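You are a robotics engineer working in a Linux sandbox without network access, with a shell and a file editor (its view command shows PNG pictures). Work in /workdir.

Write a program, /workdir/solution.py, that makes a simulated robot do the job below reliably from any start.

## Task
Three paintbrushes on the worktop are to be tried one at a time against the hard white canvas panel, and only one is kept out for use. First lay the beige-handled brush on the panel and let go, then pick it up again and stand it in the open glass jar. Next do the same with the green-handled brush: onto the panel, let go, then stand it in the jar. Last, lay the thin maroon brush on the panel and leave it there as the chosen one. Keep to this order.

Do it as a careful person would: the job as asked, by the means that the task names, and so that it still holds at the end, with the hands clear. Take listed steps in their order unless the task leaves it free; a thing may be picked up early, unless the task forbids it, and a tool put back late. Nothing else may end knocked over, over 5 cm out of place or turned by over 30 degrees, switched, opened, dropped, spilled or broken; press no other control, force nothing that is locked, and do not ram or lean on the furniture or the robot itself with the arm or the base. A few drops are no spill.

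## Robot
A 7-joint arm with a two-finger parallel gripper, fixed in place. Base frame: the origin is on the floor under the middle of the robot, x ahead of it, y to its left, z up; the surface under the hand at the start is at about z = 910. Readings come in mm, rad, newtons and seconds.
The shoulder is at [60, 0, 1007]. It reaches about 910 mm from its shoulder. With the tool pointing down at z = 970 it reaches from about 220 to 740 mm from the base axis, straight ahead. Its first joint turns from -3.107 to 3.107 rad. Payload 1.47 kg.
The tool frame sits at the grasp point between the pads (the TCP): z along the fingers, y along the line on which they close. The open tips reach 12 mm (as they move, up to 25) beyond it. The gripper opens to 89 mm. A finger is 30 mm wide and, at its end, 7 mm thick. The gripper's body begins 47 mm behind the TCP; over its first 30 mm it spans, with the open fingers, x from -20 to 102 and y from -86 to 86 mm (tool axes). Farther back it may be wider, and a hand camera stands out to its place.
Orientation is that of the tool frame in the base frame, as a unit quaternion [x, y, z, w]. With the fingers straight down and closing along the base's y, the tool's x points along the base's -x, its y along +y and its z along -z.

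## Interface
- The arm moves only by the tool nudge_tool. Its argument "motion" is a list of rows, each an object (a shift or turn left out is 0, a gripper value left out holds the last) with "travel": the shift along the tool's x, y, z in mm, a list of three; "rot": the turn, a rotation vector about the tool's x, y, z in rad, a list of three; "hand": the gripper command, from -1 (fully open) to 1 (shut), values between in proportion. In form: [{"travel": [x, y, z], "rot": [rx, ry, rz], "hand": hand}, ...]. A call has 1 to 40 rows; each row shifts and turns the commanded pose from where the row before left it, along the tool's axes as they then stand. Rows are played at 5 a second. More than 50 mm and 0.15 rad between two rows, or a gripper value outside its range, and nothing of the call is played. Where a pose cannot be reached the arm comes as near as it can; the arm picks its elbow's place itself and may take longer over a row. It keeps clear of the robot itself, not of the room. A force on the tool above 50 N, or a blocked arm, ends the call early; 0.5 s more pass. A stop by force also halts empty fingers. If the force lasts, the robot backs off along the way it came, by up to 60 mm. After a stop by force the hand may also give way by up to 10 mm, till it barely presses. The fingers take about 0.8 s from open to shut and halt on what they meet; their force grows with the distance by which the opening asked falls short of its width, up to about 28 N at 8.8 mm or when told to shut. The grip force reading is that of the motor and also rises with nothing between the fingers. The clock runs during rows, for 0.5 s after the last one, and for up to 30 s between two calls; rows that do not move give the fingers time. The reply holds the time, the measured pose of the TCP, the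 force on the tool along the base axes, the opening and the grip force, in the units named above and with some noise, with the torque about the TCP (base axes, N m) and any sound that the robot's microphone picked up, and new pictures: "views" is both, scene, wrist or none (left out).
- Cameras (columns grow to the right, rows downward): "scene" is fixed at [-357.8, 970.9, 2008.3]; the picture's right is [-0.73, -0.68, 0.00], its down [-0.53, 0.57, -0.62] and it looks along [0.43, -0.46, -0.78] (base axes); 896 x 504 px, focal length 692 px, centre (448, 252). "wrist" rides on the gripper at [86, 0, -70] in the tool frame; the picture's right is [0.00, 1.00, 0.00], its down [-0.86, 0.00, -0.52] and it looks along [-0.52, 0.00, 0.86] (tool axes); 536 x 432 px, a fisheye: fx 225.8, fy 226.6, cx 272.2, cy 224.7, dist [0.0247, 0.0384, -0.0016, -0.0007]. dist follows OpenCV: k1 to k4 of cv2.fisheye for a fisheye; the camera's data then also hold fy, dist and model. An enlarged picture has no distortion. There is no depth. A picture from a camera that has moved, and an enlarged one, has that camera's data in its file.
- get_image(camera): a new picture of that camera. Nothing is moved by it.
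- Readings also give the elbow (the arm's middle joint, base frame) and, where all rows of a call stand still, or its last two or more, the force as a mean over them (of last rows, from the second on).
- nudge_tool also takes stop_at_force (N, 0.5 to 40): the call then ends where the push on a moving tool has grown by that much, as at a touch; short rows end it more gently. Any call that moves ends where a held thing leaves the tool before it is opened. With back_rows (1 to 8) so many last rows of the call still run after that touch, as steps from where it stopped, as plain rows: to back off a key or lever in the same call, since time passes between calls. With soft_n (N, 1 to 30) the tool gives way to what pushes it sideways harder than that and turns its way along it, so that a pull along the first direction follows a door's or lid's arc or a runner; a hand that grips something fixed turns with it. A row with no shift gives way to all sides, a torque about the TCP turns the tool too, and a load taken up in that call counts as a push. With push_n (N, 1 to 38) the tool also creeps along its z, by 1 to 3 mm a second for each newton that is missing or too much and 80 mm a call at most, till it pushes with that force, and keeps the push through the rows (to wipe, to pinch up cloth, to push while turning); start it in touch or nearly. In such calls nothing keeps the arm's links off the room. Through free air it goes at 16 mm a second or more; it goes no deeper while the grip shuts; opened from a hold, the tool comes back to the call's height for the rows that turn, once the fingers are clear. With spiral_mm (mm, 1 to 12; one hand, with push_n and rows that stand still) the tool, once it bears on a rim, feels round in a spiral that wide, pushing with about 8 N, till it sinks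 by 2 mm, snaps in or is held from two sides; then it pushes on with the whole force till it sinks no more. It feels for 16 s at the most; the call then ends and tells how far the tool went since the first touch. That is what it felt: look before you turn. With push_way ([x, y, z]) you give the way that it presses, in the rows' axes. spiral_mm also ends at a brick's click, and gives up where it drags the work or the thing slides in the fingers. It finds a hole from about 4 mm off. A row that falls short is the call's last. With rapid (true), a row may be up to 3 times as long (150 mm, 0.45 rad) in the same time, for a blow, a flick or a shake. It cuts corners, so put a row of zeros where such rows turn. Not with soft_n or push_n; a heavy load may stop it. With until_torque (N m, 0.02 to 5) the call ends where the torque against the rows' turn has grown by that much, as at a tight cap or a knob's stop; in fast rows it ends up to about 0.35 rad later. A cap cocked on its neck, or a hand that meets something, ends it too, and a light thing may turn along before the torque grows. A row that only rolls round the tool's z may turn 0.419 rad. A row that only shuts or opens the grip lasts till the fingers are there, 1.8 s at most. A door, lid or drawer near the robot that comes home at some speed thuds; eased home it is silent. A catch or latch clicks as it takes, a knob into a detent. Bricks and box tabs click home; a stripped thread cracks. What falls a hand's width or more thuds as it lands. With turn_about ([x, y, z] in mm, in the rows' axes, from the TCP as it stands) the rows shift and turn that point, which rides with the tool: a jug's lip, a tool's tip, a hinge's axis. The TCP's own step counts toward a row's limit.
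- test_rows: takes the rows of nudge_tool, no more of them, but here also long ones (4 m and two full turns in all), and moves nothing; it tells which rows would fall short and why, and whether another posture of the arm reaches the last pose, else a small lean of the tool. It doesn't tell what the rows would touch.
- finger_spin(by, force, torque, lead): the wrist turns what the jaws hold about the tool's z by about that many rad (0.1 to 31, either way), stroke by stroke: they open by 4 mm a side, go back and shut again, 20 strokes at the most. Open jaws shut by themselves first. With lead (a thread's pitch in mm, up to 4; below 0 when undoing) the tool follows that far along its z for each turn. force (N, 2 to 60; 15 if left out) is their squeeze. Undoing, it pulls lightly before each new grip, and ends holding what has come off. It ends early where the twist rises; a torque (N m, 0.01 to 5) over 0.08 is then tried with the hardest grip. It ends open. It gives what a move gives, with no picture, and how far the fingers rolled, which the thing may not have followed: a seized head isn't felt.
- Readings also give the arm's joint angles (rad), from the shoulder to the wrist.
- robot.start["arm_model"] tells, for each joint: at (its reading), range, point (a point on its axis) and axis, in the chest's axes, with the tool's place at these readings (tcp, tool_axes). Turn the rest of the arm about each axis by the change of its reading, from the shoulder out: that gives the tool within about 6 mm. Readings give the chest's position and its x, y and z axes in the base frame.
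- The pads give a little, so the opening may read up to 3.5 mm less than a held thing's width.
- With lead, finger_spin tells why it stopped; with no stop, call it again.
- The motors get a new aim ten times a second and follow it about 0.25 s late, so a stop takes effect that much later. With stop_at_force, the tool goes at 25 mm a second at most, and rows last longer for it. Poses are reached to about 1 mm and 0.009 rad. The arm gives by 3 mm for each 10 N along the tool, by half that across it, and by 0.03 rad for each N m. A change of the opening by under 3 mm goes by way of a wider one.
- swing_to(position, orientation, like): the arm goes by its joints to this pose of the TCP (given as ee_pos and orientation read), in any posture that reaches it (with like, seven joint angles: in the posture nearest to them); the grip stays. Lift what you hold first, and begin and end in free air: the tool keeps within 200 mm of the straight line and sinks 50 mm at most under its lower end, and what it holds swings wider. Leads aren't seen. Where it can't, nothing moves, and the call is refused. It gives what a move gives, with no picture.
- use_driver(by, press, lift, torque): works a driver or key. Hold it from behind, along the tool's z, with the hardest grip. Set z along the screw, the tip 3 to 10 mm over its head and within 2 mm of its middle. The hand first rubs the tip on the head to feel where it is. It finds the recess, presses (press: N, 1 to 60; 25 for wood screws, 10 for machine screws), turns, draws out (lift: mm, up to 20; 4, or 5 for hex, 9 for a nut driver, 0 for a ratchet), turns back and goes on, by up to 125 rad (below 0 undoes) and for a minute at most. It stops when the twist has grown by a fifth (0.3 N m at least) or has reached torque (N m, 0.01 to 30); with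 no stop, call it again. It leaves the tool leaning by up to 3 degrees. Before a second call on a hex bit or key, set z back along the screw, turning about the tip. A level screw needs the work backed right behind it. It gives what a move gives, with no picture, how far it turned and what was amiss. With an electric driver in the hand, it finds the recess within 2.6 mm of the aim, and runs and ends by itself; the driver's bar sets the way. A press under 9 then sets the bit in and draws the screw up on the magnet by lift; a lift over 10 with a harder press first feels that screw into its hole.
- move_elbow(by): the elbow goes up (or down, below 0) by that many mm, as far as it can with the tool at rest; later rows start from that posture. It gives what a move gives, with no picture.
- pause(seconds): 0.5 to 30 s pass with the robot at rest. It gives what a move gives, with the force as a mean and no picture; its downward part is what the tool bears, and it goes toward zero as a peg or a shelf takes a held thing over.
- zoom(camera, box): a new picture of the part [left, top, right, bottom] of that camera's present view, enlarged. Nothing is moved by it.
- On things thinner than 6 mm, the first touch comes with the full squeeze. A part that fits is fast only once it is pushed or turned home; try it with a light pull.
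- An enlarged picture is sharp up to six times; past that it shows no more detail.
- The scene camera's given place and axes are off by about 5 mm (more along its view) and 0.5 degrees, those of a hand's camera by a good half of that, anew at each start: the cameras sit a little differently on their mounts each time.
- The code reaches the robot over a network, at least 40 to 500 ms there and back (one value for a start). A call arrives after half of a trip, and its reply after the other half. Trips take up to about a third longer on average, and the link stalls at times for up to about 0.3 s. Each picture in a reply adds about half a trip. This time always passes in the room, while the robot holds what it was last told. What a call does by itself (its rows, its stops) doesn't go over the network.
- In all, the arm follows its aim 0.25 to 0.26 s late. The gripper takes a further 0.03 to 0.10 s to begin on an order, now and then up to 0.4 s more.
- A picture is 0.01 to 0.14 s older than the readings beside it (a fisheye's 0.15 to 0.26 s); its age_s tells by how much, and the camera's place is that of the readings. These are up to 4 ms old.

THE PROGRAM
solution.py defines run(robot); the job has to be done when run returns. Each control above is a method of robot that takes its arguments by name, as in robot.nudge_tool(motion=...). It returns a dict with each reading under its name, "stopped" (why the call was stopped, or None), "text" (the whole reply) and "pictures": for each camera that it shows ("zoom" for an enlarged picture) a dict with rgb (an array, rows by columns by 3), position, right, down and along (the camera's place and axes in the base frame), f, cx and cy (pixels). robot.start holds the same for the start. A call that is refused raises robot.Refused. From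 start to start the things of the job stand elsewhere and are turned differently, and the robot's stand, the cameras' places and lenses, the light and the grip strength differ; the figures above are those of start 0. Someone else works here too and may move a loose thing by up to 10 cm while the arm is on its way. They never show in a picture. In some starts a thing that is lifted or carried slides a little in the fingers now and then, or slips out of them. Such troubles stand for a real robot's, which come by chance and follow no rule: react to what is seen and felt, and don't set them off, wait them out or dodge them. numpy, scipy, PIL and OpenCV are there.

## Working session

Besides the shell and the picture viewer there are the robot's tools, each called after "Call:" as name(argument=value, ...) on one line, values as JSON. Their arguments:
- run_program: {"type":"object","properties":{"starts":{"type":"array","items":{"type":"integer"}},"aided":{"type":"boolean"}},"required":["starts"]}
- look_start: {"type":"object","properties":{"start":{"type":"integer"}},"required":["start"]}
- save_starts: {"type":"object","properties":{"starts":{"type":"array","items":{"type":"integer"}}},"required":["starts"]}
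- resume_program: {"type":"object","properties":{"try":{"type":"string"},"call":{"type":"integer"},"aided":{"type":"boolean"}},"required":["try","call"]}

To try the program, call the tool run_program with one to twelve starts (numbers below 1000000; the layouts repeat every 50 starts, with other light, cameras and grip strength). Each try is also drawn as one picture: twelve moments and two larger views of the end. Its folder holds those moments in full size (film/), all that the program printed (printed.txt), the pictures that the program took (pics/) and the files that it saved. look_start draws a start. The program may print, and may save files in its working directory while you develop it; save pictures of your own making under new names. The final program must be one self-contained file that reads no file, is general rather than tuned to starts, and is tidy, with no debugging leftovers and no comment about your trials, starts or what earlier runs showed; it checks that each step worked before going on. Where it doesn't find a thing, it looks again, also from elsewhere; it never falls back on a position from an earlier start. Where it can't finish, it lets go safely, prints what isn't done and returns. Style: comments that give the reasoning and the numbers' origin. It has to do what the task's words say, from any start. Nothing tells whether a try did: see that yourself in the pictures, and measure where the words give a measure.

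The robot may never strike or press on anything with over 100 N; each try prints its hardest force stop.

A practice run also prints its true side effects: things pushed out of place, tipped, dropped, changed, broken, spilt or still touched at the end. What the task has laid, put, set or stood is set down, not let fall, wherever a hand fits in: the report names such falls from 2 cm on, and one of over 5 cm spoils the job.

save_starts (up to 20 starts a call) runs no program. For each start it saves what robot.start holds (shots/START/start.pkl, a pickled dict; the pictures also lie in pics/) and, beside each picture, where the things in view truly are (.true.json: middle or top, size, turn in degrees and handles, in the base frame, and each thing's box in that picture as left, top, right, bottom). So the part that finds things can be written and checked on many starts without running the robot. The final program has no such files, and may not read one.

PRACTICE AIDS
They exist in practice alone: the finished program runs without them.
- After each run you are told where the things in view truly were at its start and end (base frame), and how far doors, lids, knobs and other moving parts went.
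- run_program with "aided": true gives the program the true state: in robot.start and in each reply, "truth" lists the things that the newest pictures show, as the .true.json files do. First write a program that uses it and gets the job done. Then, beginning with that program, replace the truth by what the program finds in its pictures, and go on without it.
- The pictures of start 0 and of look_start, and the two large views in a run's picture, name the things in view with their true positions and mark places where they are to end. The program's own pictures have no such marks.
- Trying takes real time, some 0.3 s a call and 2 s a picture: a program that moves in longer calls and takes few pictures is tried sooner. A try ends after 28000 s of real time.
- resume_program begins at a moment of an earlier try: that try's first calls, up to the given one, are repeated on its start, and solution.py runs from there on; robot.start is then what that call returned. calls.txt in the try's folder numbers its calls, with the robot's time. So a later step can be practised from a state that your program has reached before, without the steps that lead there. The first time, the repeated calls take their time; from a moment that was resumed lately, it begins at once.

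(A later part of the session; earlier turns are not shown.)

```bash
cd /workdir; cat dev/parts/1_base.py dev/parts/2_find.py | tail -c +29001; echo ------; cat dev/parts/3_plan.py
```

```text
.2 * three, 3 * three),
                    combinations(range(-48, 49, 3), 0, np.arange(-36, 37) * 0.025, 0, 0, 0)):
        best = climb(score, best + np.column_stack(changes), (2, 1, 0.015, 0.006, 0.5, 1.5))
    return in_hand(best), evidence(best)[1]


def standing_pose(brush, jar, offsets):
    """A brush in the jar, from where its tail is on the floor and its handle in the mouth."""
    def within(offset, radius):
        return (offset * np.minimum(1, radius / (norm(offset) + 1e-9))[..., None]) @ np.eye(2, 3)

    tail = at_height(jar, JAR_FLOOR) + within(offsets[..., :2], JAR_RADIUS - 3)
    axis = unit(at_height(jar, JAR_RIM) + within(offsets[..., 2:], JAR_MOUTH - 2) - tail)
    return Pose(tail - brush.stations[0] * axis, axis)


def find_standing_brush(brush, views, jar):
    """A brush that leans in the jar, its tail against the wall and its handle on the rim."""
    def evidence(x):
        return brush_evidence(brush, views, standing_pose(brush, jar, x))

    a, b = combinations(*[np.radians(np.arange(0, 360, 10))] * 2)
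    guesses = np.hstack([29 * heading(a)[:, :2], 18 * heading(b)[:, :2]])
    best = climb(lambda x: evidence(x)[0], guesses, (4, 4, 2, 2))
    # Half of the handle is behind glass, which washes its colour out.
    return standing_pose(brush, jar, best), 3 * evidence(best)[1]


def edge_directions(views, grid, z, full, thin_lines=False):
    """Edges in the level z as complex numbers of twice their normal's angle.

    Doubling makes both sides of a line add up. A contrast of `full` for each
    grid step counts in full, so that bold splashes don't outweigh faint edges.
    """
    points = grid.points(z)

    def read(view):
        light = view.sample(view.shade.mean(2), points)
        if thin_lines:
            disc = cv2.getStructuringElement(cv2.MORPH_ELLIPSE, (5, 5))
            light = cv2.morphologyEx(light, cv2.MORPH_BLACKHAT, disc)
        light = cv2.GaussianBlur(light, (0, 0), 0.7)
        slope = (cv2.Sobel(light, -1, 1, 0) + 1j * cv2.Sobel(light, -1, 0, 1)) / 8
        return slope ** 2 / (np.abs(slope) ** 2 + full ** 2)

    return blend(views, points, read)


def correlate(image, template):
    """Agreement of a real or complex map with a template, at each place."""
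    return sum(cv2.filter2D(np.float32(part(image)), -1, np.float32(part(template)),
                            borderType=cv2.BORDER_CONSTANT)
               for part in (np.real, np.imag) if part(template).any())


def plane(half, step):
    """Places about a template's middle, as complex numbers."""
    ticks = np.arange(-(half // step), half // step + 1) * step
    return ticks + 1j * ticks[:, None]


def bell(distance, width):
    """A band along an outline, with a sum of 1."""
    band = np.exp(-0.5 * (distance / width) ** 2)
    return band / band.sum()


def ring_score(views, grid, rings, full, thin_lines):
    """How well each place fits as the middle of level rings, given as (height, radius)."""
    place = plane(40, grid.step)
    return np.mean([correlate(edge_directions(views, grid, TOP + height, full, thin_lines),
                              bell(np.abs(place) - radius, 1.4) * np.exp(2j * np.angle(place)))
                    for height, radius in rings], 0)


def find_jar(views, grid, last=None):
    """The glass shows as thin dark rings at its rim and at the bead below it."""
    score = ring_score(views, grid, ((102, 26), (88, 28)), 0.04, True)
    if last is not None:
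        score += STAY * (norm(grid.points(TOP) - last) < 10)
    (column, row, value), = peaks(score, 1, 0)
    return grid.point(column, row, TOP), value


def find_panel(views, grid, last=None):
    """The panel is as white as the worktop: it is four faint edges around a blank."""
    points = grid.points(TOP + PANEL[2] / 2)
    edges = edge_directions(views, grid, TOP + PANEL[2] / 2, 0.015)
    seen = blend(views, points, lambda view: 1.0)
    # The hand's shadow takes up to 0.6 off the white; anything darker isn't the canvas.
    dark = blend(views, points,
                 lambda view: ramp(view.sample(view.shade.min(2), points), -0.6, -0.9))
    blank = (seen > 0) * np.maximum(1 - 0.6 * np.abs(edges) - dark, 0)
    # The best place for each turn of the outline is a first guess.
    place = plane(115, grid.step)
    guesses = [(*last.centre[:2], bearing(last.axis))] if last else []
    for angle in np.radians(np.arange(0, 180, 3)):
        turned = place * np.exp(-1j * angle)
        a, b = np.abs(turned.real) - PANEL[0] / 2, np.abs(turned.imag) - PANEL[1] / 2
        outside = np.maximum(a, b)
        normal = np.sign(a - b) * np.exp(2j * angle)
        outline = (bell(outside, 1.5) - bell(outside + 6, 1.5)) * normal
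        fit = correlate(edges, outline) * correlate(blank, (outside < -5) / np.sum(outside < -5))
        guesses += [(*grid.point(column, row, 0.0)[:2], bearing(grid.along) + angle)
                    for column, row, _ in peaks(fit, 3, 20)]
    # Points on the four sides and inside, as complex numbers along and across the panel.
    normals, t = 1j ** np.arange(4)[:, None], np.linspace(-0.95, 0.95, 24)
    sides = normals * (np.array([PANEL[:2], PANEL[1::-1]] * 2) / 2 @ [np.ones(24), 1j * t])
    inside = (80 * t[::2] + 55j * t[::2, None]).ravel()

    def score(x):
        turn = np.exp(1j * x[:, 2, None, None])

        def at(image, local):
            spot = x[:, 0, None, None] + 1j * x[:, 1, None, None] + turn * local
            return grid.sample(image, np.stack([spot.real, spot.imag, 0 * spot.real], -1))

        def edge(local):
            expected = (turn * normals * np.exp(-1j * bearing(grid.along))) ** 2
            return at(edges.real, local) * expected.real + at(edges.imag, local) * expected.imag

        # No such edge may run just inside, which keeps the fit off the panel's shadow.
        fit = (edge(sides) - np.maximum(edge(sides - 4.5 * normals), 0)).mean(-1)
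        # The roots make four faint sides worth more than two bold ones.
        fit = np.sqrt(np.maximum(fit, 0) / (at(seen, sides).mean(-1) + 0.2)).mean(-1) ** 2
        stays = last and ((norm(x[:, :2] - last.centre[:2]) < 10)
                          & (np.abs(heading(x[:, 2]) @ last.axis) > 0.995))
        return fit * at(blank, inside).mean((1, 2)) + (STAY * stays if last else 0)

    best = climb(score, np.array(guesses), (1.5, 1.5, 0.015))
    return Pose(at_height(best, TOP + PANEL[2]), heading(best[2])), score(best[None])[0]


def column_score(views, grid, slices):
    """How well each place fits a stack of discs, given as (colour, height, radius)."""
    place, score = plane(40, grid.step), 1
    for colour, height, radius in slices:
        disc = np.abs(place) < radius
        level = colour_at(views, colour, grid.points(TOP + height))
        score = score * correlate(level, disc / disc.sum())
    return np.maximum(score, 0) ** (1 / len(slices))


def cylinder(centre, radius, bottom, top):
    """An upright obstacle, with its heights counted from the worktop."""
    return (*centre[:2], radius, TOP + bottom, TOP + top)


def find_bystanders(views, grid, jar):
    """Cylinders around the things that stand higher than a fingertip."""
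    cylinders, taken = [], [jar]

    def claim(score, least):
        # Two things can't stand within 55 mm of each other.
        for place in taken:
            score = score * (norm(grid.points(TOP) - place) > 55)
        (column, row, value), = peaks(score, 1, 0)
        if value > least:
            taken.append(grid.point(column, row, TOP))
        return taken[-1:] if value > least else []

    for mister in claim(column_score(views, grid, ((GREEN, 70, 25), (GREEN, 100, 25),
                                                   (GREEN, 130, 14), (ORANGE, 162, 14))), 0.2):
        # Its orange trigger and nozzle tell which way its flat body and head lie.
        ways = heading(np.radians(np.arange(0, 360, 5)))
        marks = [colour_at(views, ORANGE, mister + out * ways + height * UP)
                 for out, height in ((42, 162), (42, 175), (40, 186), (52, 214))]
        way = ways[np.argmax(cv2.blur(np.sum(marks, 0), (1, 3)))]
        cylinders += [cylinder(mister + out * way, 28, 0, 120) for out in (-14, 14)]
        cylinders += [cylinder(mister + out * way, 21, 120, 226) for out in (-24, -2, 20, 42)]
    for pump in claim(column_score(views, grid, ((GREEN, 90, 40), (GREEN, 115, 40))), 0.2):
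        # Its white spout can't be told from the wall, so it gets room on all sides.
        cylinders += [cylinder(pump, 48, 0, 200), cylinder(pump, 78, 165, 200)]
    for stamp in claim(column_score(views, grid, ((BEIGE, 15, 14), (BEIGE, 62, 12))), 0.2):
        cylinders += [cylinder(stamp, 35, 0, 25), cylinder(stamp, 20, 0, 80)]
    cups = ring_score(views, grid, ((52, 30), (1, 22)), 0.02, False)
    for cup in claim(cups, 0.15) + claim(cups, 0.15):
        cylinders.append(cylinder(cup, 32, 0, 53))
    return cylinders
------


# ----------------------------------------------------------------------------
# Planning. Many ways to do a step are checked against the room, and the one
# with the most space and the least motion is taken.
# ----------------------------------------------------------------------------

HOVER = 90.0     # the hand waits this high over a grasp; its camera then sees a whole brush
SPREAD = 32.0    # opening around a handle: 9 mm to spare on each side of the thickest


def corner_gap(a, b):
    """Signed distance to the region where both a and b are below 0."""
    return np.hypot(np.maximum(a, 0), np.maximum(b, 0)) + np.minimum(np.maximum(a, b), 0)


def cylinder_gap(balls, cylinders):
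    """The least distance of each set of balls from upright cylinders."""
    x, y, z, radius = np.moveaxis(balls.astype(np.float32), -1, 0)
    gap = np.full(x.shape[:-1], 500.0)
    for cx, cy, size, bottom, top in np.float32(cylinders):
        outside = corner_gap(np.hypot(x - cx, y - cy) - size, np.maximum(bottom - z, z - top))
        gap = np.minimum(gap, (outside - radius).min(-1))
    return gap


def brush_balls(brush, pose):
    s = np.linspace(brush.stations[0], brush.stations[-1], 19)
    centres = along(pose, s)
    radii = np.broadcast_to(radius_at(brush, s)[:, None], centres.shape[:-1] + (1,))
    return np.concatenate([centres, radii], -1)


def shortfall(gap, least, ample):
    """A cost that grows from 0 to 1 as a gap shrinks, and is endless below the least."""
    return np.where(gap < least, np.inf, ramp(gap, ample, least) ** 2)


def some_cheap(cost, count):
    """Of very many choices, a varied lot of the cheaper ones will do."""
    order = np.argsort(cost + RANDOM.uniform(0, 3, len(cost)))[:count]
    return order[np.isfinite(cost[order])]


def pick_from(stack, index):
    """The same index into each field of a Pose, an Entry or Ways."""
    return type(stack)(*(field[index] for field in stack))


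def grasps(brush, stations, tilts, camera_sides):
    """Ways to hold a lying brush, as its poses in the tool frame.

    A positive tilt points the fingers toward the tail, and camera side 1 puts
    the camera there. The fingertips' lowest corner stays 1 mm off the surface.
    """
    s, tilt, side = (c[:, None] for c in combinations(stations, np.radians(tilts), camera_sides))
    x, _, z = np.eye(3)
    axis = -side * np.cos(tilt) * x - np.sin(tilt) * z
    up = side * np.sin(tilt) * x - np.cos(tilt) * z
    corner = -15 * side * np.sign(tilt) * x + tip_reach(SPREAD) * z
    return Pose(corner + (radius_at(brush, 20) - 1) * up - s * axis, axis)


def tool_pose(grasp, pose, side):
    """The tool's pose that brings a held brush to a pose, with the hand on the given side."""
    def frame(axis, toward):
        third = unit(np.cross(axis, toward))
        return np.stack(np.broadcast_arrays(axis, np.cross(third, axis), third), -1)

    R = frame(pose.axis, side) @ np.swapaxes(frame(grasp.axis, -UP), -1, -2)
    return pose.centre - apply(R, grasp.centre), R


def panel_pose(brush, panel):
    """A brush along each of the panel's diagonals, both ways: the only lines of 218 mm.

    The thin brush fits. A flat one is shifted so that its bristles, which bear
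    on the surface, are on the panel and only its raised tail sticks out.
    """
    corner = np.arctan2(PANEL[1], PANEL[0])
    turns = np.array([corner, -corner, np.pi + corner, np.pi - corner])
    axis = heading(bearing(panel.axis) + turns)
    shift = max(brush.stations[-1] - 104, 0)    # the tip ends 5 mm short of the corner
    return Pose(panel.centre + radius_at(brush, 20) * UP - shift * axis, axis)


# A way into the jar: the level direction in which the hand points, the brush's
# lean, the direction of that lean, how far beside the jar's middle it passes,
# and how far it bows toward the hand at first.
Entry = namedtuple("Entry", "azimuth lean toward aside bow")
JAR_STROKE = 145.0   # from the jar's floor to where the tail waits 40 mm over the rim


def jar_pose(brush, jar, entry, height):
    """The brush with its tail this far from the jar's floor, and the side its hand is on.

    It goes in leaning, so that it has only a little way to tip, in a known
    direction, when it is let go. The bow keeps the arm low and within reach.
    """
    _, lean, _, aside, bow = (np.asarray(field)[..., None] for field in entry)
    toward, side = heading(entry.toward), -heading(entry.azimuth)
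    height, slant = np.asarray(height)[..., None], UP + lean * toward
    # The rim is crossed off its middle, which leaves the tail room on the floor.
    mouth = at_height(jar, JAR_RIM) + 25 * lean * toward + aside * np.cross(UP, toward)
    tail = mouth - (JAR_RIM - JAR_FLOOR) * slant + height * unit(slant)
    axis = unit(slant + bow * height / JAR_STROKE * side)
    return Pose(tail - brush.stations[0] * axis, axis), side


def off_middle(jar, pose):
    """How far from the jar's middle a brush's axis crosses the level of the rim."""
    crossing = pose.centre + (JAR_RIM - pose.centre[..., 2:]) / pose.axis[..., 2:] * pose.axis
    return norm((crossing - jar)[..., :2])


def brush_cylinders(brush, pose):
    return [(x, y, r + 1, z - r, z + r) for x, y, z, r in brush_balls(brush, pose)]


WITHDRAWAL = 70.0    # back along the fingers, clear of a standing brush
COMPASS = np.radians(np.arange(0, 360, 15))

# Grasps as stations, tilts in degrees and camera sides. For the jar, the fingers
# have to stay above its rim, and the camera has to look toward the tail.
LAY_GRASPS = (-70, -50, -25, 0, 20, 32), (0, -10, 10, -20, 20, -35, 35), (1, -1)
JAR_GRASPS = (20, 33, 46), (20, 35, 45), (1,)

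# For each way to do a step: the index of the choice, the posture to start in,
# the cost, and the balls that hand and arm sweep.
Ways = namedtuple("Ways", "choice q cost swept")


class Room:
    """The furniture and the things as last seen, and plans that keep clear of them."""

    def __init__(self, arm, inward, edge):
        self.arm, self.inward, self.edge = arm, inward, edge
        self.along = np.cross(UP, inward)
        self.panel = self.jar = None
        self.brushes = {}
        # Until the survey is done, the whole worktop counts as filled up to 235 mm.
        self.bystanders = [cylinder(inward * (edge + 5000), 5000, 0, 235)]

    def depth(self, points):
        return points @ self.inward - self.edge

    def place(self, aside, depth, z):
        return aside * self.along + (self.edge + depth) * self.inward + z * UP

    def on_panel(self, brush):
        """Whether the brush lies there with all of it over the panel but its very ends."""
        pose = self.brushes.get(brush)
        return (pose is not None and not stands(pose)
                and over_panel(self.panel, along(pose, [-75, 85])).all())

    def obstacles(self, without, jar=True):
        cylinders = list(self.bystanders)
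        if jar and self.jar is not None:
            cylinders += [cylinder(self.jar, JAR_RADIUS, 0, 85), cylinder(self.jar, 30, 85, 103)]
        for brush, pose in self.brushes.items():
            if brush != without:
                cylinders += brush_cylinders(brush, pose)
        return cylinders

    def gap(self, balls, cylinders, touching=0):
        """Distance from the room. The first `touching` balls may meet the worktop."""
        depth, z = self.depth(balls[..., :3]), balls[..., 2]
        worktop = corner_gap(-depth, z - TOP)
        worktop[..., :touching] = np.inf
        fixed = np.min([worktop, corner_gap(SHELF - depth, SHELF_Z - z), WALL - depth], 0)
        return np.minimum((fixed - balls[..., 3]).min(-1), cylinder_gap(balls, cylinders))

    def arm_gap(self, q, hand, cylinders):
        """The links' distance from the room, and the hand's from the robot's own body."""
        links = self.arm.balls(q)
        outer = np.concatenate([links[:, 12:], hand], 1)
        column = [(*self.arm.shoulder[:2], 70, 0, self.arm.shoulder[2] + 60)]
        upper = (norm(outer[:, :, None, :3] - links[:, None, :3, :3])
                 - outer[:, :, None, 3] - links[:, None, :3, 3]).min((1, 2))
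        return np.min([self.gap(links, cylinders), cylinder_gap(outer, column), upper], 0)

    def ways(self, brush, p, R, cost):
        """The postures in which the tool can follow each row of poses."""
        cylinders, balls = self.obstacles(brush), hand_balls(SPREAD)
        # The wrist is 247 mm behind the TCP and gets at most 730 mm from the shoulder.
        cost = np.where(norm(p - 247 * R[..., 2] - self.arm.shoulder).max(1) < 730, cost, np.inf)
        choice = some_cheap(cost, 3000)
        gap = self.gap(place_balls(balls, p[choice], R[choice]), cylinders, PAD_BALLS).min(1)
        cost = cost[choice] + 3 * shortfall(gap, 3, 25)
        lot = some_cheap(cost, 500)
        if not len(lot):
            return Ways(lot, np.zeros((0, 7)), np.zeros(0), np.zeros((0, 1, 4)))
        index, start = self.arm.postures(p[choice[lot], 0], R[choice[lot], 0])
        # A wrist bent backward is a long swing from the other postures, so it costs extra.
        choice, cost = choice[lot[index]], cost[lot[index]] + 1.5 * ramp(start[:, 5], 0.4, -0.2)
        q, swept = start, []
        for k in range(p.shape[1]):
            q, found = self.arm.solve(p[choice, k], R[choice, k], q, 4)
            hand = place_balls(balls, p[choice, k], R[choice, k])
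            gap = self.arm_gap(q, hand[:, PAD_BALLS:], cylinders)
            slack = np.where(found, self.arm.slack(q), -1)
            cost += 2 * (shortfall(gap, 15, 60) + shortfall(slack, 0, 0.4)) / p.shape[1]
            swept += [hand, self.arm.balls(q)[:, 6:] + (0, 0, 0, 12)]
        return pick_from(Ways(choice, start, cost, np.concatenate(swept, 1)), np.isfinite(cost))

    def tool_over(self, grasp, pose, height):
        """The tool's pose for a brush at this height over a lying pose."""
        # Upright, the hand reaches 698 mm from the shoulder on the worktop and 666 mm at
        # HOVER; each 0.1 rad of roll toward the shoulder adds 26 mm. Past 0.3 rad the
        # upper pad would no longer get below a thin handle's middle.
        out = (pose.centre - self.arm.shoulder) * (1, 1, 0)
        roll = (np.interp(norm(out), (630, 710, 770), (0, 0.1, 0.3))
                + 0.15 * ramp(norm(out), 630, 710) * height / HOVER)[..., None]
        return tool_pose(grasp, Pose(pose.centre + height * UP, pose.axis), UP - roll * unit(out))

    def ways_down(self, brush, grasp, pose):
        """Ways to come down to lying poses, with or for the brush."""
        p, R = zip(*[self.tool_over(grasp, pose, height) for height in np.linspace(HOVER, 0, 4)])
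        return self.ways(brush, np.stack(p, 1), np.stack(R, 1), np.zeros(len(p[0])))

    def ways_to_lay(self, brush, grasp, poses):
        """Ways to lay the brush down, for each grasp and pose, and the pose of each."""
        which, where = combinations(range(len(grasp.centre)), range(len(poses.centre)))
        grasp, pose = pick_from(grasp, which), pick_from(poses, where)
        ways = self.ways_down(brush, grasp, pose)
        # Upright fingers near the brush's balance point, 15 mm from its middle, hold it best.
        cost = (3 * shortfall(cylinder_gap(brush_balls(brush, pose), self.obstacles(brush)), 2, 25)
                + 1.5 * np.abs(grasp.axis[:, 2]) + 0.008 * np.abs(station(grasp) - 15))
        return (ways._replace(choice=which[ways.choice], cost=ways.cost + cost[ways.choice]),
                where[ways.choice])

    def ways_to_stand(self, brush, grasp, hindrance):
        """Ways into the jar, for each grasp and entry, and the entry of each."""
        outward = bearing(self.jar - self.arm.shoulder)
        azimuth, lean, turn, aside, bow = combinations(
            outward + np.radians(np.arange(-135, 136, 7.5)), (0.17, 0.3), COMPASS[::2],
            (0,) if brush == BEIGE_BRUSH else (-12, 0, 12), (0, 0.35))
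        entry = Entry(azimuth, lean, azimuth + turn, aside, bow)
        heights = np.linspace(JAR_STROKE, 0, 5)[:, None]
        pose, side = jar_pose(brush, self.jar, entry, heights)
        moving = brush_balls(brush, pose)
        # Tipping sideways it lands on a finger, which may drag it round toward the hand.
        resting = entry.toward + np.outer((0, 0.6, 1.2), np.sin(turn) * (np.cos(turn) < 0.4))
        cost = (3 * shortfall(self.gap(moving, self.obstacles(brush, jar=False), 19).min(0), -3, 12)
                + shortfall(JAR_MOUTH - 7 - off_middle(self.jar, pose)[2:].max(0), 2, 14)
                + np.interp(resting, COMPASS, hindrance, period=2 * np.pi).max(0) + bow
                + 0.25 * (1 - np.cos(turn)))    # leaning away, it tips out of the fingers
        # The hand's picture ends at a slope of 0.42 to the fingers; the mouth should be in it.
        ahead = along(grasp, [brush.stations[0] - 40])[:, 0] - CAMERA
        awkward = 1.5 * ramp(ahead[:, 0] / ahead[:, 2], 0.3, 0.55) + 0.004 * station(grasp)
        which, way = combinations(range(len(grasp.centre)), some_cheap(cost, len(cost)))
        p, R = tool_pose(pick_from(grasp, which), pick_from(pose, np.s_[:, way]), side[way])
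        p = np.vstack([p, [p[-1] - share * WITHDRAWAL * R[-1, :, :, 2] for share in (0.5, 1)]])
        R = np.vstack([R, R[[-1, -1]]])
        ways = self.ways(brush, p.swapaxes(0, 1), R.swapaxes(0, 1), cost[way] + awkward[which])
        way = way[ways.choice]
        swept = np.concatenate([ways.swept, moving[-1, way] - (0, 0, 0, 3)], 1)
        return ways._replace(choice=which[ways.choice], swept=swept), pick_from(entry, way)

    def hindrance(self, brush):
        """What it costs the later steps if this brush leans each way in the jar."""
        steps = []
        for later in BRUSHES[BRUSHES.index(brush) + 1:]:
            options, places = grasps(later, *LAY_GRASPS), panel_pose(later, self.panel)
            empty = copy.copy(self)
            empty.brushes = {other: pose for other, pose in self.brushes.items() if stands(pose)}
            steps += [self.ways_down(later, options, self.brushes[later]),
                      empty.ways_to_lay(later, options, places)[0]]
            if later != MAROON_BRUSH:
                options = grasps(later, *JAR_GRASPS)
                steps += [empty.ways_to_lay(later, options, places)[0],
                          empty.ways_to_stand(later, options, 0 * COMPASS)[0]]
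        costs = np.zeros(len(COMPASS))
        for ways in steps:
            # Only what comes within 130 mm of the jar can meet a brush in it.
            distance = norm(ways.swept[..., :2] - self.jar[:2]) - ways.swept[..., 3]
            balls = ways.swept[:, (distance < 130).any(0)] if (distance < 130).any() else ways.swept
            for k, toward in enumerate(heading(COMPASS)[:, :2]):
                resting = standing_pose(brush, self.jar, np.r_[-29 * toward, 18 * toward])
                gap = cylinder_gap(balls, brush_cylinders(brush, resting))
                costs[k] += (ways.cost + 3 * shortfall(gap, 3, 25)).min(initial=15)
        # It may come to rest a step of the compass off its aim.
        costs = (np.roll(costs, 1) + 2 * costs + np.roll(costs, -1)) / 4
        return costs - costs.min()

    def costs_to_jar(self, brush):
        """For each diagonal of the panel, the cost of going on from there to the jar."""
        options, poses = grasps(brush, *JAR_GRASPS), panel_pose(brush, self.panel)
        onward, _ = self.ways_to_stand(brush, options, self.hindrance(brush))
        return np.array([best_chain(None, self.ways_down(brush, options, pick_from(poses, k)),
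                                    onward).min(initial=20) for k in range(4)])

    def route(self, start, goal, balls, held):
        """Postures to swing through, each reached in a straight line of the joints."""
        cylinders = self.obstacles(held)

        def gap(q):
            hand = place_balls(balls, *self.arm.forward(q)[:2])
            return np.minimum(self.gap(hand, cylinders), self.arm_gap(q, hand, cylinders) - 10)

        ends = np.array([start, goal])
        (first, last), spare = self.arm.forward(ends)[0], gap(ends) - 2
        for stops in (0, 1, 2, 3, 3, 5, 5):
            count, t = 100 if stops else 1, np.linspace(0, 1, stops + 2)[:, None]
            arch = np.sqrt(np.maximum(4 * t * (1 - t), 0))
            lift = (RANDOM.uniform(0, 250, (count, 1, 1)) * UP
                    + RANDOM.normal(0, 25 * stops, (count, 1, 3)) * [1, 1, 0])
            q = start + t * (goal - start) + arch * RANDOM.normal(0, 0.1 * stops, (count, 1, 7))
            aim = first + t * (last - first) + arch * lift
            q = self.arm.solve(aim.reshape(-1, 3), None, q.reshape(-1, 7), 6)[0].reshape(q.shape)
            q[:, 0], q[:, -1] = start, goal
            share = np.linspace(0, 1, 80 // (stops + 1))[:, None]
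            path = q[:, :-1, None] + share * np.diff(q, axis=1)[:, :, None]
            tcp = self.arm.forward(path.reshape(-1, 7))[0].reshape(path.shape[:-1] + (3,))
            # swing_to takes another way if the tool strays 200 mm or sinks 50 mm.
            line = tcp[:, :, :1] + share * (tcp[:, :, -1:] - tcp[:, :, :1])
            good = ((norm(tcp - line) < 130)
                    & (tcp[..., 2] > line[..., 2].min(2, keepdims=True) - 30)).all((1, 2))
            good &= (self.arm.slack(q[:, 1:-1]) > 0).all(1)
            cost = norm(np.diff(q, axis=1)).sum(1)
            if held:
                # Low and over the worktop, a brush that slips can be picked up again.
                inside = min(60, self.depth(first), self.depth(last)) - 20
                good &= self.depth(tcp).min((1, 2)) > inside
                cost += tcp[..., 2].mean((1, 2)) / 100
            # 25 mm are kept, or near an end as much as that end has.
            for k in np.flatnonzero(good)[np.argsort(cost[good])]:
                samples = path[k].reshape(-1, 7)
                need = np.min(spare + 60 * norm(samples[:, None] - ends) ** 2, 1)
                if (gap(samples) > np.minimum(need, 25)).all():
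                    return q[k, 1:]
        return None


def best_chain(q, first, second):
    """The cheapest way to go on from posture q by a first and a second way with one grasp."""
    if not len(first.cost) or not len(second.cost):
        return np.full(len(first.cost), np.inf)
    travel = np.where(first.choice[:, None] == second.choice,
                      effort(first.q[:, None], second.q) + second.cost, np.inf)
    return (0 if q is None else 0.3 * effort(q, first.q)) + first.cost + travel.min(1)


def effort(q0, q1):
    """The cost of a swing; the last joint only spins the hand and counts less."""
    return 0.4 * norm((q1 - q0) * [1, 1, 1, 1, 1, 1, 0.5])
```

```bash
cd /workdir; cat dev/parts/4_hand.py
```

```text
# ----------------------------------------------------------------------------
# Driving the robot
# ----------------------------------------------------------------------------

class Hand:
    """The robot's controls in base coordinates, with its latest readings."""

    def __init__(self, robot):
        self.robot, self.arm = robot, Arm(robot.start)
        self.corrections = {"wrist": np.zeros(6), "scene": np.zeros(6)}
        self.read(robot.start)

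    def read(self, reply):
        self.p, self.q = np.array(reply["ee_pos"]), np.array(reply["joint angles"])
        self.R = Rotation.from_quat(reply["orientation"]).as_matrix()
        self.opening, self.stopped = reply["opening"], reply.get("stopped")

    def settle(self):
        """Wait out the arm's lag and a picture's age, 0.26 s each."""
        self.read(self.robot.pause(seconds=0.5))

    def glide(self, p, R=None, step=18.0, touch=None):
        """Go straight to a pose; with touch (N), say whether something stopped the hand."""
        spin = self.R.T @ turn_between(self.R, self.R if R is None else R)
        count = int(np.clip(np.ceil(max(norm(p - self.p) / step, norm(spin) / 0.08)), 1, 40))
        frames = self.R @ Rotation.from_rotvec(np.outer(range(count), spin / count)).as_matrix()
        rows = [{"travel": ((p - self.p) / count @ frame).tolist(), "rot": (spin / count).tolist()}
                for frame in frames]
        guard = {"stop_at_force": touch} if touch else {}
        self.read(self.robot.nudge_tool(motion=rows, **guard))
        stopped = self.stopped
        self.settle()
        self.stopped = stopped
        return bool(stopped)

    def set_opening(self, opening):
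        self.read(self.robot.nudge_tool(motion=[{"hand": 1 - 2 * opening / FULL_OPENING}]))
        self.settle()

    def swing(self, q, splits=3):
        """Go to a posture; a stretch for which swing_to finds no way is done in halves."""
        p, R = self.arm.forward(q[None])[:2]
        quaternion = Rotation.from_matrix(R[0]).as_quat()
        try:
            self.read(self.robot.swing_to(position=p[0].tolist(), orientation=quaternion.tolist(),
                                          like=q.tolist()))
        except self.robot.Refused:
            if not splits:
                raise
            self.swing((self.q + q) / 2, splits - 1)
            if not self.stopped:
                self.swing(q, splits - 1)

    def view(self, camera, picture):
        hand = place_balls(hand_balls(self.opening), self.p, self.R)
        if camera == "wrist":
            balls = hand[:-3]    # the last three are this camera itself
        else:
            balls = np.vstack([hand, self.arm.balls(self.q[None])[0]])
        return View(camera, picture, self.corrections[camera], balls)

    def picture(self, camera):
        return self.view(camera, self.robot.get_image(camera=camera)["pictures"][camera])

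    def enlarged(self, camera, box):
        reply = self.robot.zoom(camera=camera, box=[float(edge) for edge in box])
        return self.view(camera, reply["pictures"]["zoom"])

    def close_up(self, view, points):
        """An enlarged picture of the points, as a list that is empty if they are out of view."""
        pixels = view.project(points)
        pixels = np.clip(pixels[pixels[:, 0] > -1e3], 0, view.size)
        if not len(pixels) or np.ptp(pixels, axis=0).min() < 20:
            return []
        return [self.enlarged(view.camera, [*pixels.min(0), *pixels.max(0)])]
```

```bash
cd /workdir; cat dev/parts/5_job.py
```

```text
# ----------------------------------------------------------------------------
# The job
# ----------------------------------------------------------------------------

# Least scores at which a thing counts as seen: about half of a clear sighting.
BRUSH_SEEN, PANEL_SEEN, JAR_SEEN = 0.3, 0.15, 0.18
TOUCH = 3.0      # N; six times the noise of the force reading
REACH = 130.0    # around a thing's last place: it may have been moved by 100 mm
PATIENCE = 6     # setbacks without progress before the job is given up


def box_around(centre, half, height):
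    """The corners of a box that stands on a point."""
    return centre + np.column_stack(combinations((-half, half), (-half, half), (0, height)))


def stack(*poses):
    return Pose(*map(np.array, zip(*poses)))


class Job:
    def __init__(self, robot):
        self.robot, self.hand = robot, Hand(robot)
        first = [self.hand.view(name, robot.start["pictures"][name]) for name in ("scene", "wrist")]
        self.scene = first[0]
        self.room = Room(self.hand.arm, *find_front_edge(first))
        # The part of the worktop that the arm reaches, and a little beyond its edge.
        self.worktop = Grid(self.room.place(0, 290, TOP), self.room.along, (640, 330), 1.5)
        self.calibrated = False
        self.held = self.grasp = None
        self.doubt = 0.0         # by how many rad the held brush may have pivoted unseen
        self.laid = None         # the brush last let go of on the panel
        self.tried = set()       # the brushes that were then seen to lie there
        self.places = []         # where brushes were taken from: level spots for a brush
        self.setbacks = 0        # since the job last got further
        # A pose in free air that a straight line leads to; at first, above all things.
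        self.refuge = at_height(self.hand.p, max(self.hand.p[2], TOP + 290)), self.hand.R

    # -- Getting about -------------------------------------------------------

    def balls(self):
        """The hand and what it holds, in the tool frame."""
        balls = hand_balls(self.hand.opening)
        if not self.held:
            return balls
        brush = brush_balls(self.held, self.grasp)
        brush[:, 3] += self.doubt * norm(brush[:, :3] - PAD)
        return np.vstack([balls, brush])

    def take_best(self, ways, cost=None):
        """Swing to the start of the cheapest way that can be got to, and return its index."""
        if cost is None:
            cost = ways.cost + effort(self.hand.q, ways.q)
        # After a setback some chance is mixed in, so that the same way isn't tried again.
        cost = cost + RANDOM.uniform(0, 0.5 * self.setbacks, len(cost))
        for k in np.argsort(cost)[:min(np.isfinite(cost).sum(), 8)]:
            route = self.room.route(self.hand.q, ways.q[k], self.balls(), self.held)
            if route is None:
                continue
            self.refuge = None
            try:
                for q in route:
                    self.hand.swing(q)
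                    self.check_grip()
                    if self.hand.stopped:
                        raise Setback(f"the arm was stopped on its way ({self.hand.stopped})")
            except self.robot.Refused:
                continue
            self.hand.settle()
            self.refuge = self.hand.p, self.hand.R
            return k
        raise Setback("no free way for the arm")

    def glide(self, p, R=None):
        """A move through free air."""
        stopped = self.hand.glide(p, R)
        self.check_grip()
        if stopped or norm(self.hand.p - p) > 6:
            raise Setback(f"the hand fell short of its aim ({self.hand.stopped})")

    def feel(self, p, R, way, early):
        """Creep along `way` to a pose; a touch has to come at most `early` mm before it."""
        # 3 mm rows while far off; the 1 mm rows keep a touch under 10 N despite the lag.
        touched = (self.hand.glide(p - 9 * way, R, step=3.0, touch=TOUCH)
                   or self.hand.glide(p + 14 * way, R, step=1.0, touch=TOUCH))
        self.check_grip()
        short = (p - self.hand.p) @ way
        if not touched or short > early:
            raise Setback(f"a touch came {short:.0f} mm early" if touched else "no surface is felt")

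    def check_grip(self):
        # Even the thin handle keeps the fingers 4 mm apart.
        if self.held and self.hand.opening < 2.5:
            name, self.held = self.held.name, None
            raise Setback(f"the {name} has slipped out of the fingers")

    # -- Looking -------------------------------------------------------------

    def view_from(self, aside, depth):
        """Go to where the hand's camera looks down on this part of the worktop."""
        room, p = self.room, self.room.place(aside, depth, TOP + 285)
        out = (p - room.arm.shoulder) * (1, 1, 0)
        p = p - max(norm(out) - 640, 0) * unit(out)    # short of a stretched arm
        # Turned outward as the arm is, and tilted to make up for the camera's slant.
        R = (Rotation.from_euler("z", bearing(room.inward) + aside / 900)
             * Rotation.from_euler("x", np.pi) * Rotation.from_euler("y", 0.42)).as_matrix()
        self.take_best(room.ways(None, p[None, None], R[None, None], np.zeros(1)))

    def survey(self, offset):
        """Pictures of the whole worktop, taken along a zigzag."""
        hand, room, views = self.hand, self.room, []
        stations = [(-360, 130), (-216, 250), (-72, 110), (72, 270), (216, 110), (360, 230)]
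        if hand.p @ room.along > 0:
            stations.reverse()
        missed = 0
        for k, (aside, depth) in enumerate(stations):
            try:
                self.view_from(aside + offset, depth - offset)
            except Setback:
                # Four viewpoints still show all of it; with fewer, splashes pass for things.
                missed += 1
                if missed > 2:
                    raise
                continue
            if hand.opening < 80:
                hand.set_opening(FULL_OPENING)    # out of the camera's way
            views += [hand.picture("wrist"), hand.enlarged("wrist", (134, 50, 410, 326))]
            # The scene camera gets each part of the worktop while the arm is off it.
            part = room.place(stations[(k + 3) % 6][0], 300, TOP)
            views += hand.close_up(self.scene, box_around(part, 200, 220))
        if not self.calibrated:
            sharp = [view for view in views if not view.fisheye]
            hand.corrections, self.calibrated = calibrate(sharp, self.worktop), True
            for view in views + [self.scene]:
                view.correct(hand.corrections[view.camera])
        return views

    def look(self, centre, height=0):
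        """New pictures of a place from both cameras."""
        wide = self.hand.picture("wrist")
        views = [wide, *self.hand.close_up(self.scene, box_around(centre, 170, height))]
        if height:    # the jar's thin rim needs the hand's camera enlarged too
            views += self.hand.close_up(wide, box_around(centre + 80 * UP, 70, 80))
        return views

    def near(self, centre, half):
        return Grid(centre, self.room.along, (half + REACH,) * 2, 1.5)

    def take_stock(self):
        """Find all things; where one isn't seen, look again from other places."""
        room, grid = self.room, self.worktop
        for offset in (0, 50, -40):
            views = self.survey(offset)
            panel, panel_score = find_panel(views, grid, room.panel)
            jar, jar_score = find_jar(views, grid, room.jar)
            seen, brushes = {"panel": panel_score > PANEL_SEEN, "jar": jar_score > JAR_SEEN}, {}
            for brush in BRUSHES:
                brushes[brush], score = max(find_lying_brush(brush, views, grid, panel),
                                            find_standing_brush(brush, views, jar),
                                            key=lambda found: found[1])
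                seen[brush.name] = score > BRUSH_SEEN
            if all(seen.values()):
                room.panel, room.jar, room.brushes = panel, jar, brushes
                room.bystanders = find_bystanders(views, grid, jar)
                return
        raise Lost("can't find the " + " and the ".join(name for name in seen if not seen[name]))

    def see_panel(self, views):
        """Update the panel's place, and return how far its corners have moved."""
        old = self.room.panel
        panel, score = find_panel(views, self.near(old.centre, 100), old)
        if score < PANEL_SEEN:
            raise Setback("the panel isn't in sight")
        # The panel looks the same turned end for end; this keeps the diagonals' numbers.
        self.room.panel = panel._replace(axis=panel.axis * np.copysign(1, panel.axis @ old.axis))
        return norm(panel.centre - old.centre) + 109 * norm(self.room.panel.axis - old.axis)

    def see_jar(self, views):
        """Update the jar and what stands in it, and return how far it has moved."""
        room, old = self.room, self.room.jar
        jar, score = find_jar(views, self.near(old, 40), old)
        if score < JAR_SEEN:
            # A clear view has three quarters of the rim. Where the robot itself hides
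            # more, the jar is looked for again from closer by.
            rim = at_height(old, JAR_RIM) + JAR_MOUTH * heading(COMPASS)
            if blend(views, rim, lambda view: 1.0).mean() > 0.55:
                raise Setback("the jar isn't in sight")
            return 0
        room.jar = jar
        for brush, pose in room.brushes.items():
            if stands(pose):
                new, score = find_standing_brush(brush, views, jar)
                carried = pose._replace(centre=pose.centre + jar - old)
                room.brushes[brush] = new if score > BRUSH_SEEN else carried
        return norm(jar - old)

    def see_lying(self, brush, views):
        """Update a lying brush's place, and return how far its ends have moved."""
        room, old = self.room, self.room.brushes[brush]
        pose, score = find_lying_brush(brush, views, self.near(old.centre, 100), room.panel, old)
        if score < BRUSH_SEEN:
            raise Setback(f"the {brush.name} isn't in sight")
        room.brushes[brush] = pose
        return shift_between(brush, old, pose)

    def see_standing(self, brush, views):
        self.room.brushes[brush], score = find_standing_brush(brush, views, self.room.jar)
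        if score < BRUSH_SEEN:
            raise Setback(f"the {brush.name} isn't seen in the jar")

    def see_held(self, views):
        """Update the grasp, and return how far the brush's ends have moved in the hand."""
        self.check_grip()
        old = self.grasp
        grasp, score = find_held_brush(self.held, views, old, self.hand.p, self.hand.R)
        if score < BRUSH_SEEN:
            raise Setback(f"the {self.held.name} isn't seen in the fingers")
        self.grasp = grasp
        return shift_between(self.held, old, grasp)

    # -- Taking and placing --------------------------------------------------

    def pick(self, brush, options, onward):
        """Take a lying brush by the grasp that best suits the ways onward()."""
        hand, room = self.hand, self.room
        hand.set_opening(SPREAD)
        for _ in range(4):
            ways = room.ways_down(brush, options, room.brushes[brush])
            best = self.take_best(ways, best_chain(hand.q, ways, onward()))
            grasp = pick_from(options, ways.choice[best])
            # Look from above and again just short of it; plan anew if it has been moved.
            for height in (25, 15):
                if self.see_lying(brush, self.look(room.brushes[brush].centre)) > 25:
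                    break
                self.glide(*room.tool_over(grasp, room.brushes[brush], height))
            else:
                break
            self.glide(*self.refuge)
        else:
            raise Setback(f"the {brush.name} doesn't stay in place")
        self.feel(*room.tool_over(grasp, room.brushes[brush], 0), -UP, 10)
        # The tips advance 0.3 mm as they shut, so a level hand backs off a little. A
        # rolled one presses instead, and sinks as its lower finger comes in and up.
        self.glide(hand.p + np.interp(abs(hand.R[2, 1]), (0, 0.1, 0.3), (0.6, -1.9, -4.3)) * UP)
        hand.set_opening(0)
        # The opening may read up to 3.5 mm less than the handle is thick.
        if abs(hand.opening - 2 * radius_at(brush, station(grasp))) > 4.5:
            raise Setback(f"the fingers didn't close on the {brush.name}")
        pose = room.brushes.pop(brush)
        self.places.append(pose)
        self.laid = None
        self.held, self.doubt, flat = brush, 0.0, hand.R * (1, 0, 1)    # the pads centre it
        self.grasp = Pose((pose.centre - hand.p) @ flat, unit(pose.axis @ flat))
        self.glide(*self.refuge)
        self.see_held(self.look(pose.centre + HOVER * UP))

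    def release(self, pose):
        self.room.brushes[self.held], self.held = pose, None
        self.hand.set_opening(SPREAD)

    def lay(self, pose, early):
        """Lower the held brush to a lying pose till it bears, let go, and go back up."""
        self.feel(*self.room.tool_over(self.grasp, pose, 0), -UP, early)
        self.release(pose)
        self.glide(*self.refuge)

    def put_aside(self):
        """Lay the held brush back where a brush has lain before."""
        places = stack(*self.places)
        ways, which = self.room.ways_to_lay(self.held, stack(self.grasp), places)
        place = pick_from(places, which[self.take_best(ways)])
        with contextlib.suppress(Setback):    # if it can't be seen, the touch has to do
            self.see_held(self.look(place.centre + HOVER * UP))
        self.check_grip()
        if self.held:
            self.lay(place, 30)

    # -- The steps -----------------------------------------------------------

    def try_on_panel(self, brush):
        """Lay a brush on the panel, let go, and look where it lies."""
        room = self.room
        then = np.zeros(4) if brush == MAROON_BRUSH else room.costs_to_jar(brush)

        def onward(options):
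            ways, diagonals = room.ways_to_lay(brush, options, panel_pose(brush, room.panel))
            return ways._replace(cost=ways.cost + then[diagonals]), diagonals

        options = grasps(brush, *LAY_GRASPS)
        self.pick(brush, options, lambda: onward(options)[0])
        for _ in range(4):
            ways, diagonals = onward(stack(self.grasp))
            diagonal = diagonals[self.take_best(ways)]
            for height in (25, 15):
                views = self.look(room.panel.centre)
                if max(self.see_held(views), self.see_panel(views)) > 25:
                    break
                pose = pick_from(panel_pose(brush, room.panel), diagonal)
                self.glide(*room.tool_over(self.grasp, pose, height))
            else:
                break
            self.glide(*self.refuge)
        else:
            raise Setback("the panel doesn't stay in place")
        self.lay(pose, 15)
        self.laid = brush
        views = self.look(room.panel.centre)
        self.see_panel(views)
        self.see_lying(brush, views)
        if not room.on_panel(brush):
            raise Setback(f"the {brush.name} doesn't lie well on the panel")

    def stand_in_jar(self, brush):
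        """Stand a brush in the jar, let go, and see that it stands there."""
        hand, room = self.hand, self.room
        hindrance, options = room.hindrance(brush), grasps(brush, *JAR_GRASPS)

        def onward():
            return room.ways_to_stand(brush, options, hindrance)[0]

        down, into = room.ways_down(brush, options, room.brushes[brush]), onward()
        if len(into.cost) and np.isinf(best_chain(None, down, into)).all():
            # Laying it on the panel again will turn it a better way.
            self.tried.discard(brush)
            self.laid = None
            raise Setback(f"the {brush.name} can't be taken for the jar as it lies")
        self.pick(brush, options, onward)
        for _ in range(4):
            ways, entries = room.ways_to_stand(brush, stack(self.grasp), hindrance)
            entry = pick_from(entries, self.take_best(ways))
            for height in (JAR_STROKE - 15, JAR_STROKE - 30):
                views = self.look(room.jar, 330)
                if max(self.see_held(views), self.see_jar(views)) > 20:
                    break
                self.glide(*tool_pose(self.grasp, *jar_pose(brush, room.jar, entry, height)))
            else:
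                break
            self.glide(*self.refuge)
        else:
            raise Setback("the jar doesn't stay in place")
        pose, side = jar_pose(brush, room.jar, entry, 0)
        self.feel(*tool_pose(self.grasp, pose, side), -pose.axis, 25)
        self.check_in_jar(self.look(room.jar, 240))
        self.release(pose)
        self.refuge = hand.p - WITHDRAWAL * hand.R[:, 2], hand.R
        self.glide(*self.refuge)
        self.see_standing(brush, self.look(room.jar, 240))

    def check_in_jar(self, views):
        """Before letting go: the jar hasn't gone elsewhere and the handle is in its mouth."""
        hand, room = self.hand, self.room
        jar, score = find_jar(views, self.near(room.jar, 40), room.jar)
        pose = Pose(hand.p + hand.R @ self.grasp.centre, hand.R @ self.grasp.axis)
        if off_middle(jar if score > JAR_SEEN else room.jar, pose) > JAR_MOUTH + 5:
            raise Setback(f"the {self.held.name} has missed the jar")

    def check_all(self):
        """Take the hand clear and see that everything is still as it was left."""
        room = self.room
        self.view_from(np.clip((room.jar + room.panel.centre) @ room.along / 2, -250, 250), 110)
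        views = self.look(room.jar, 240)
        for brush in BRUSHES[:2]:
            self.see_standing(brush, views)
        views = self.look(room.panel.centre)
        self.see_panel(views)
        self.see_lying(MAROON_BRUSH, views)
        if not room.on_panel(MAROON_BRUSH):
            raise Setback("the maroon brush is no longer on the panel")

    def steps_left(self):
        """What is still to do, in the task's order, going by what was last seen."""
        room, steps = self.room, []
        if self.laid and room.on_panel(self.laid):
            self.tried.add(self.laid)
        for brush in BRUSHES:
            chosen = brush == MAROON_BRUSH
            if brush not in self.tried or chosen and not room.on_panel(brush):
                steps.append((self.try_on_panel, brush, "laid on the panel"))
            if not chosen and not (brush in room.brushes and stands(room.brushes[brush])):
                steps.append((self.stand_in_jar, brush, "stood in the jar"))
        return steps

    # -- Setbacks ------------------------------------------------------------

    def back_out(self):
        self.doubt = 0.3
        if not self.held and self.hand.opening < SPREAD - 3:
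            self.hand.set_opening(SPREAD)
        if self.refuge is not None:
            self.hand.glide(*self.refuge)
        self.check_grip()

    def recover(self):
        """Get into free air with an empty hand and find all things anew."""
        self.back_out()
        if self.held:
            self.put_aside()
        self.take_stock()

    def give_up(self):
        """Leave the hand empty and clear."""
        for _ in range(3):
            try:
                self.back_out()
                if self.held:
                    self.put_aside()
                return self.view_from(0, 110)
            except (Setback, self.robot.Refused):
                self.setbacks += 1
        if self.held:
            # With no way to a known spot, it is set down on whatever is below.
            start = self.hand.p
            self.hand.glide(at_height(start, TOP), step=8.0, touch=TOUCH)
            self.hand.set_opening(SPREAD)
            self.hand.glide(start)

    def run(self):
        unsure, fewest = True, np.inf
        while self.setbacks < PATIENCE:
            try:
                if unsure:
                    self.recover()
                steps = self.steps_left()
                if len(steps) < fewest:
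                    fewest, self.setbacks = len(steps), 0
                if not steps:
                    if not unsure:    # else the survey has just shown all of it
                        self.check_all()
                    print("Done: two brushes stand in the jar, the maroon one lies on the panel.")
                    return
                step, brush, _ = steps[0]
                step(brush)
                unsure = False
            except (Setback, self.robot.Refused) as reason:
                print("Setback:", reason)
                self.setbacks, unsure = self.setbacks + 1, True
                if isinstance(reason, Lost):
                    break
        self.give_up()
        left = [f"the {brush.name} is still to be {aim}" for _, brush, aim in self.steps_left()]
        print("Not done:", "; ".join(left) or "the result couldn't be confirmed")


def run(robot):
    Job(robot).run()
```

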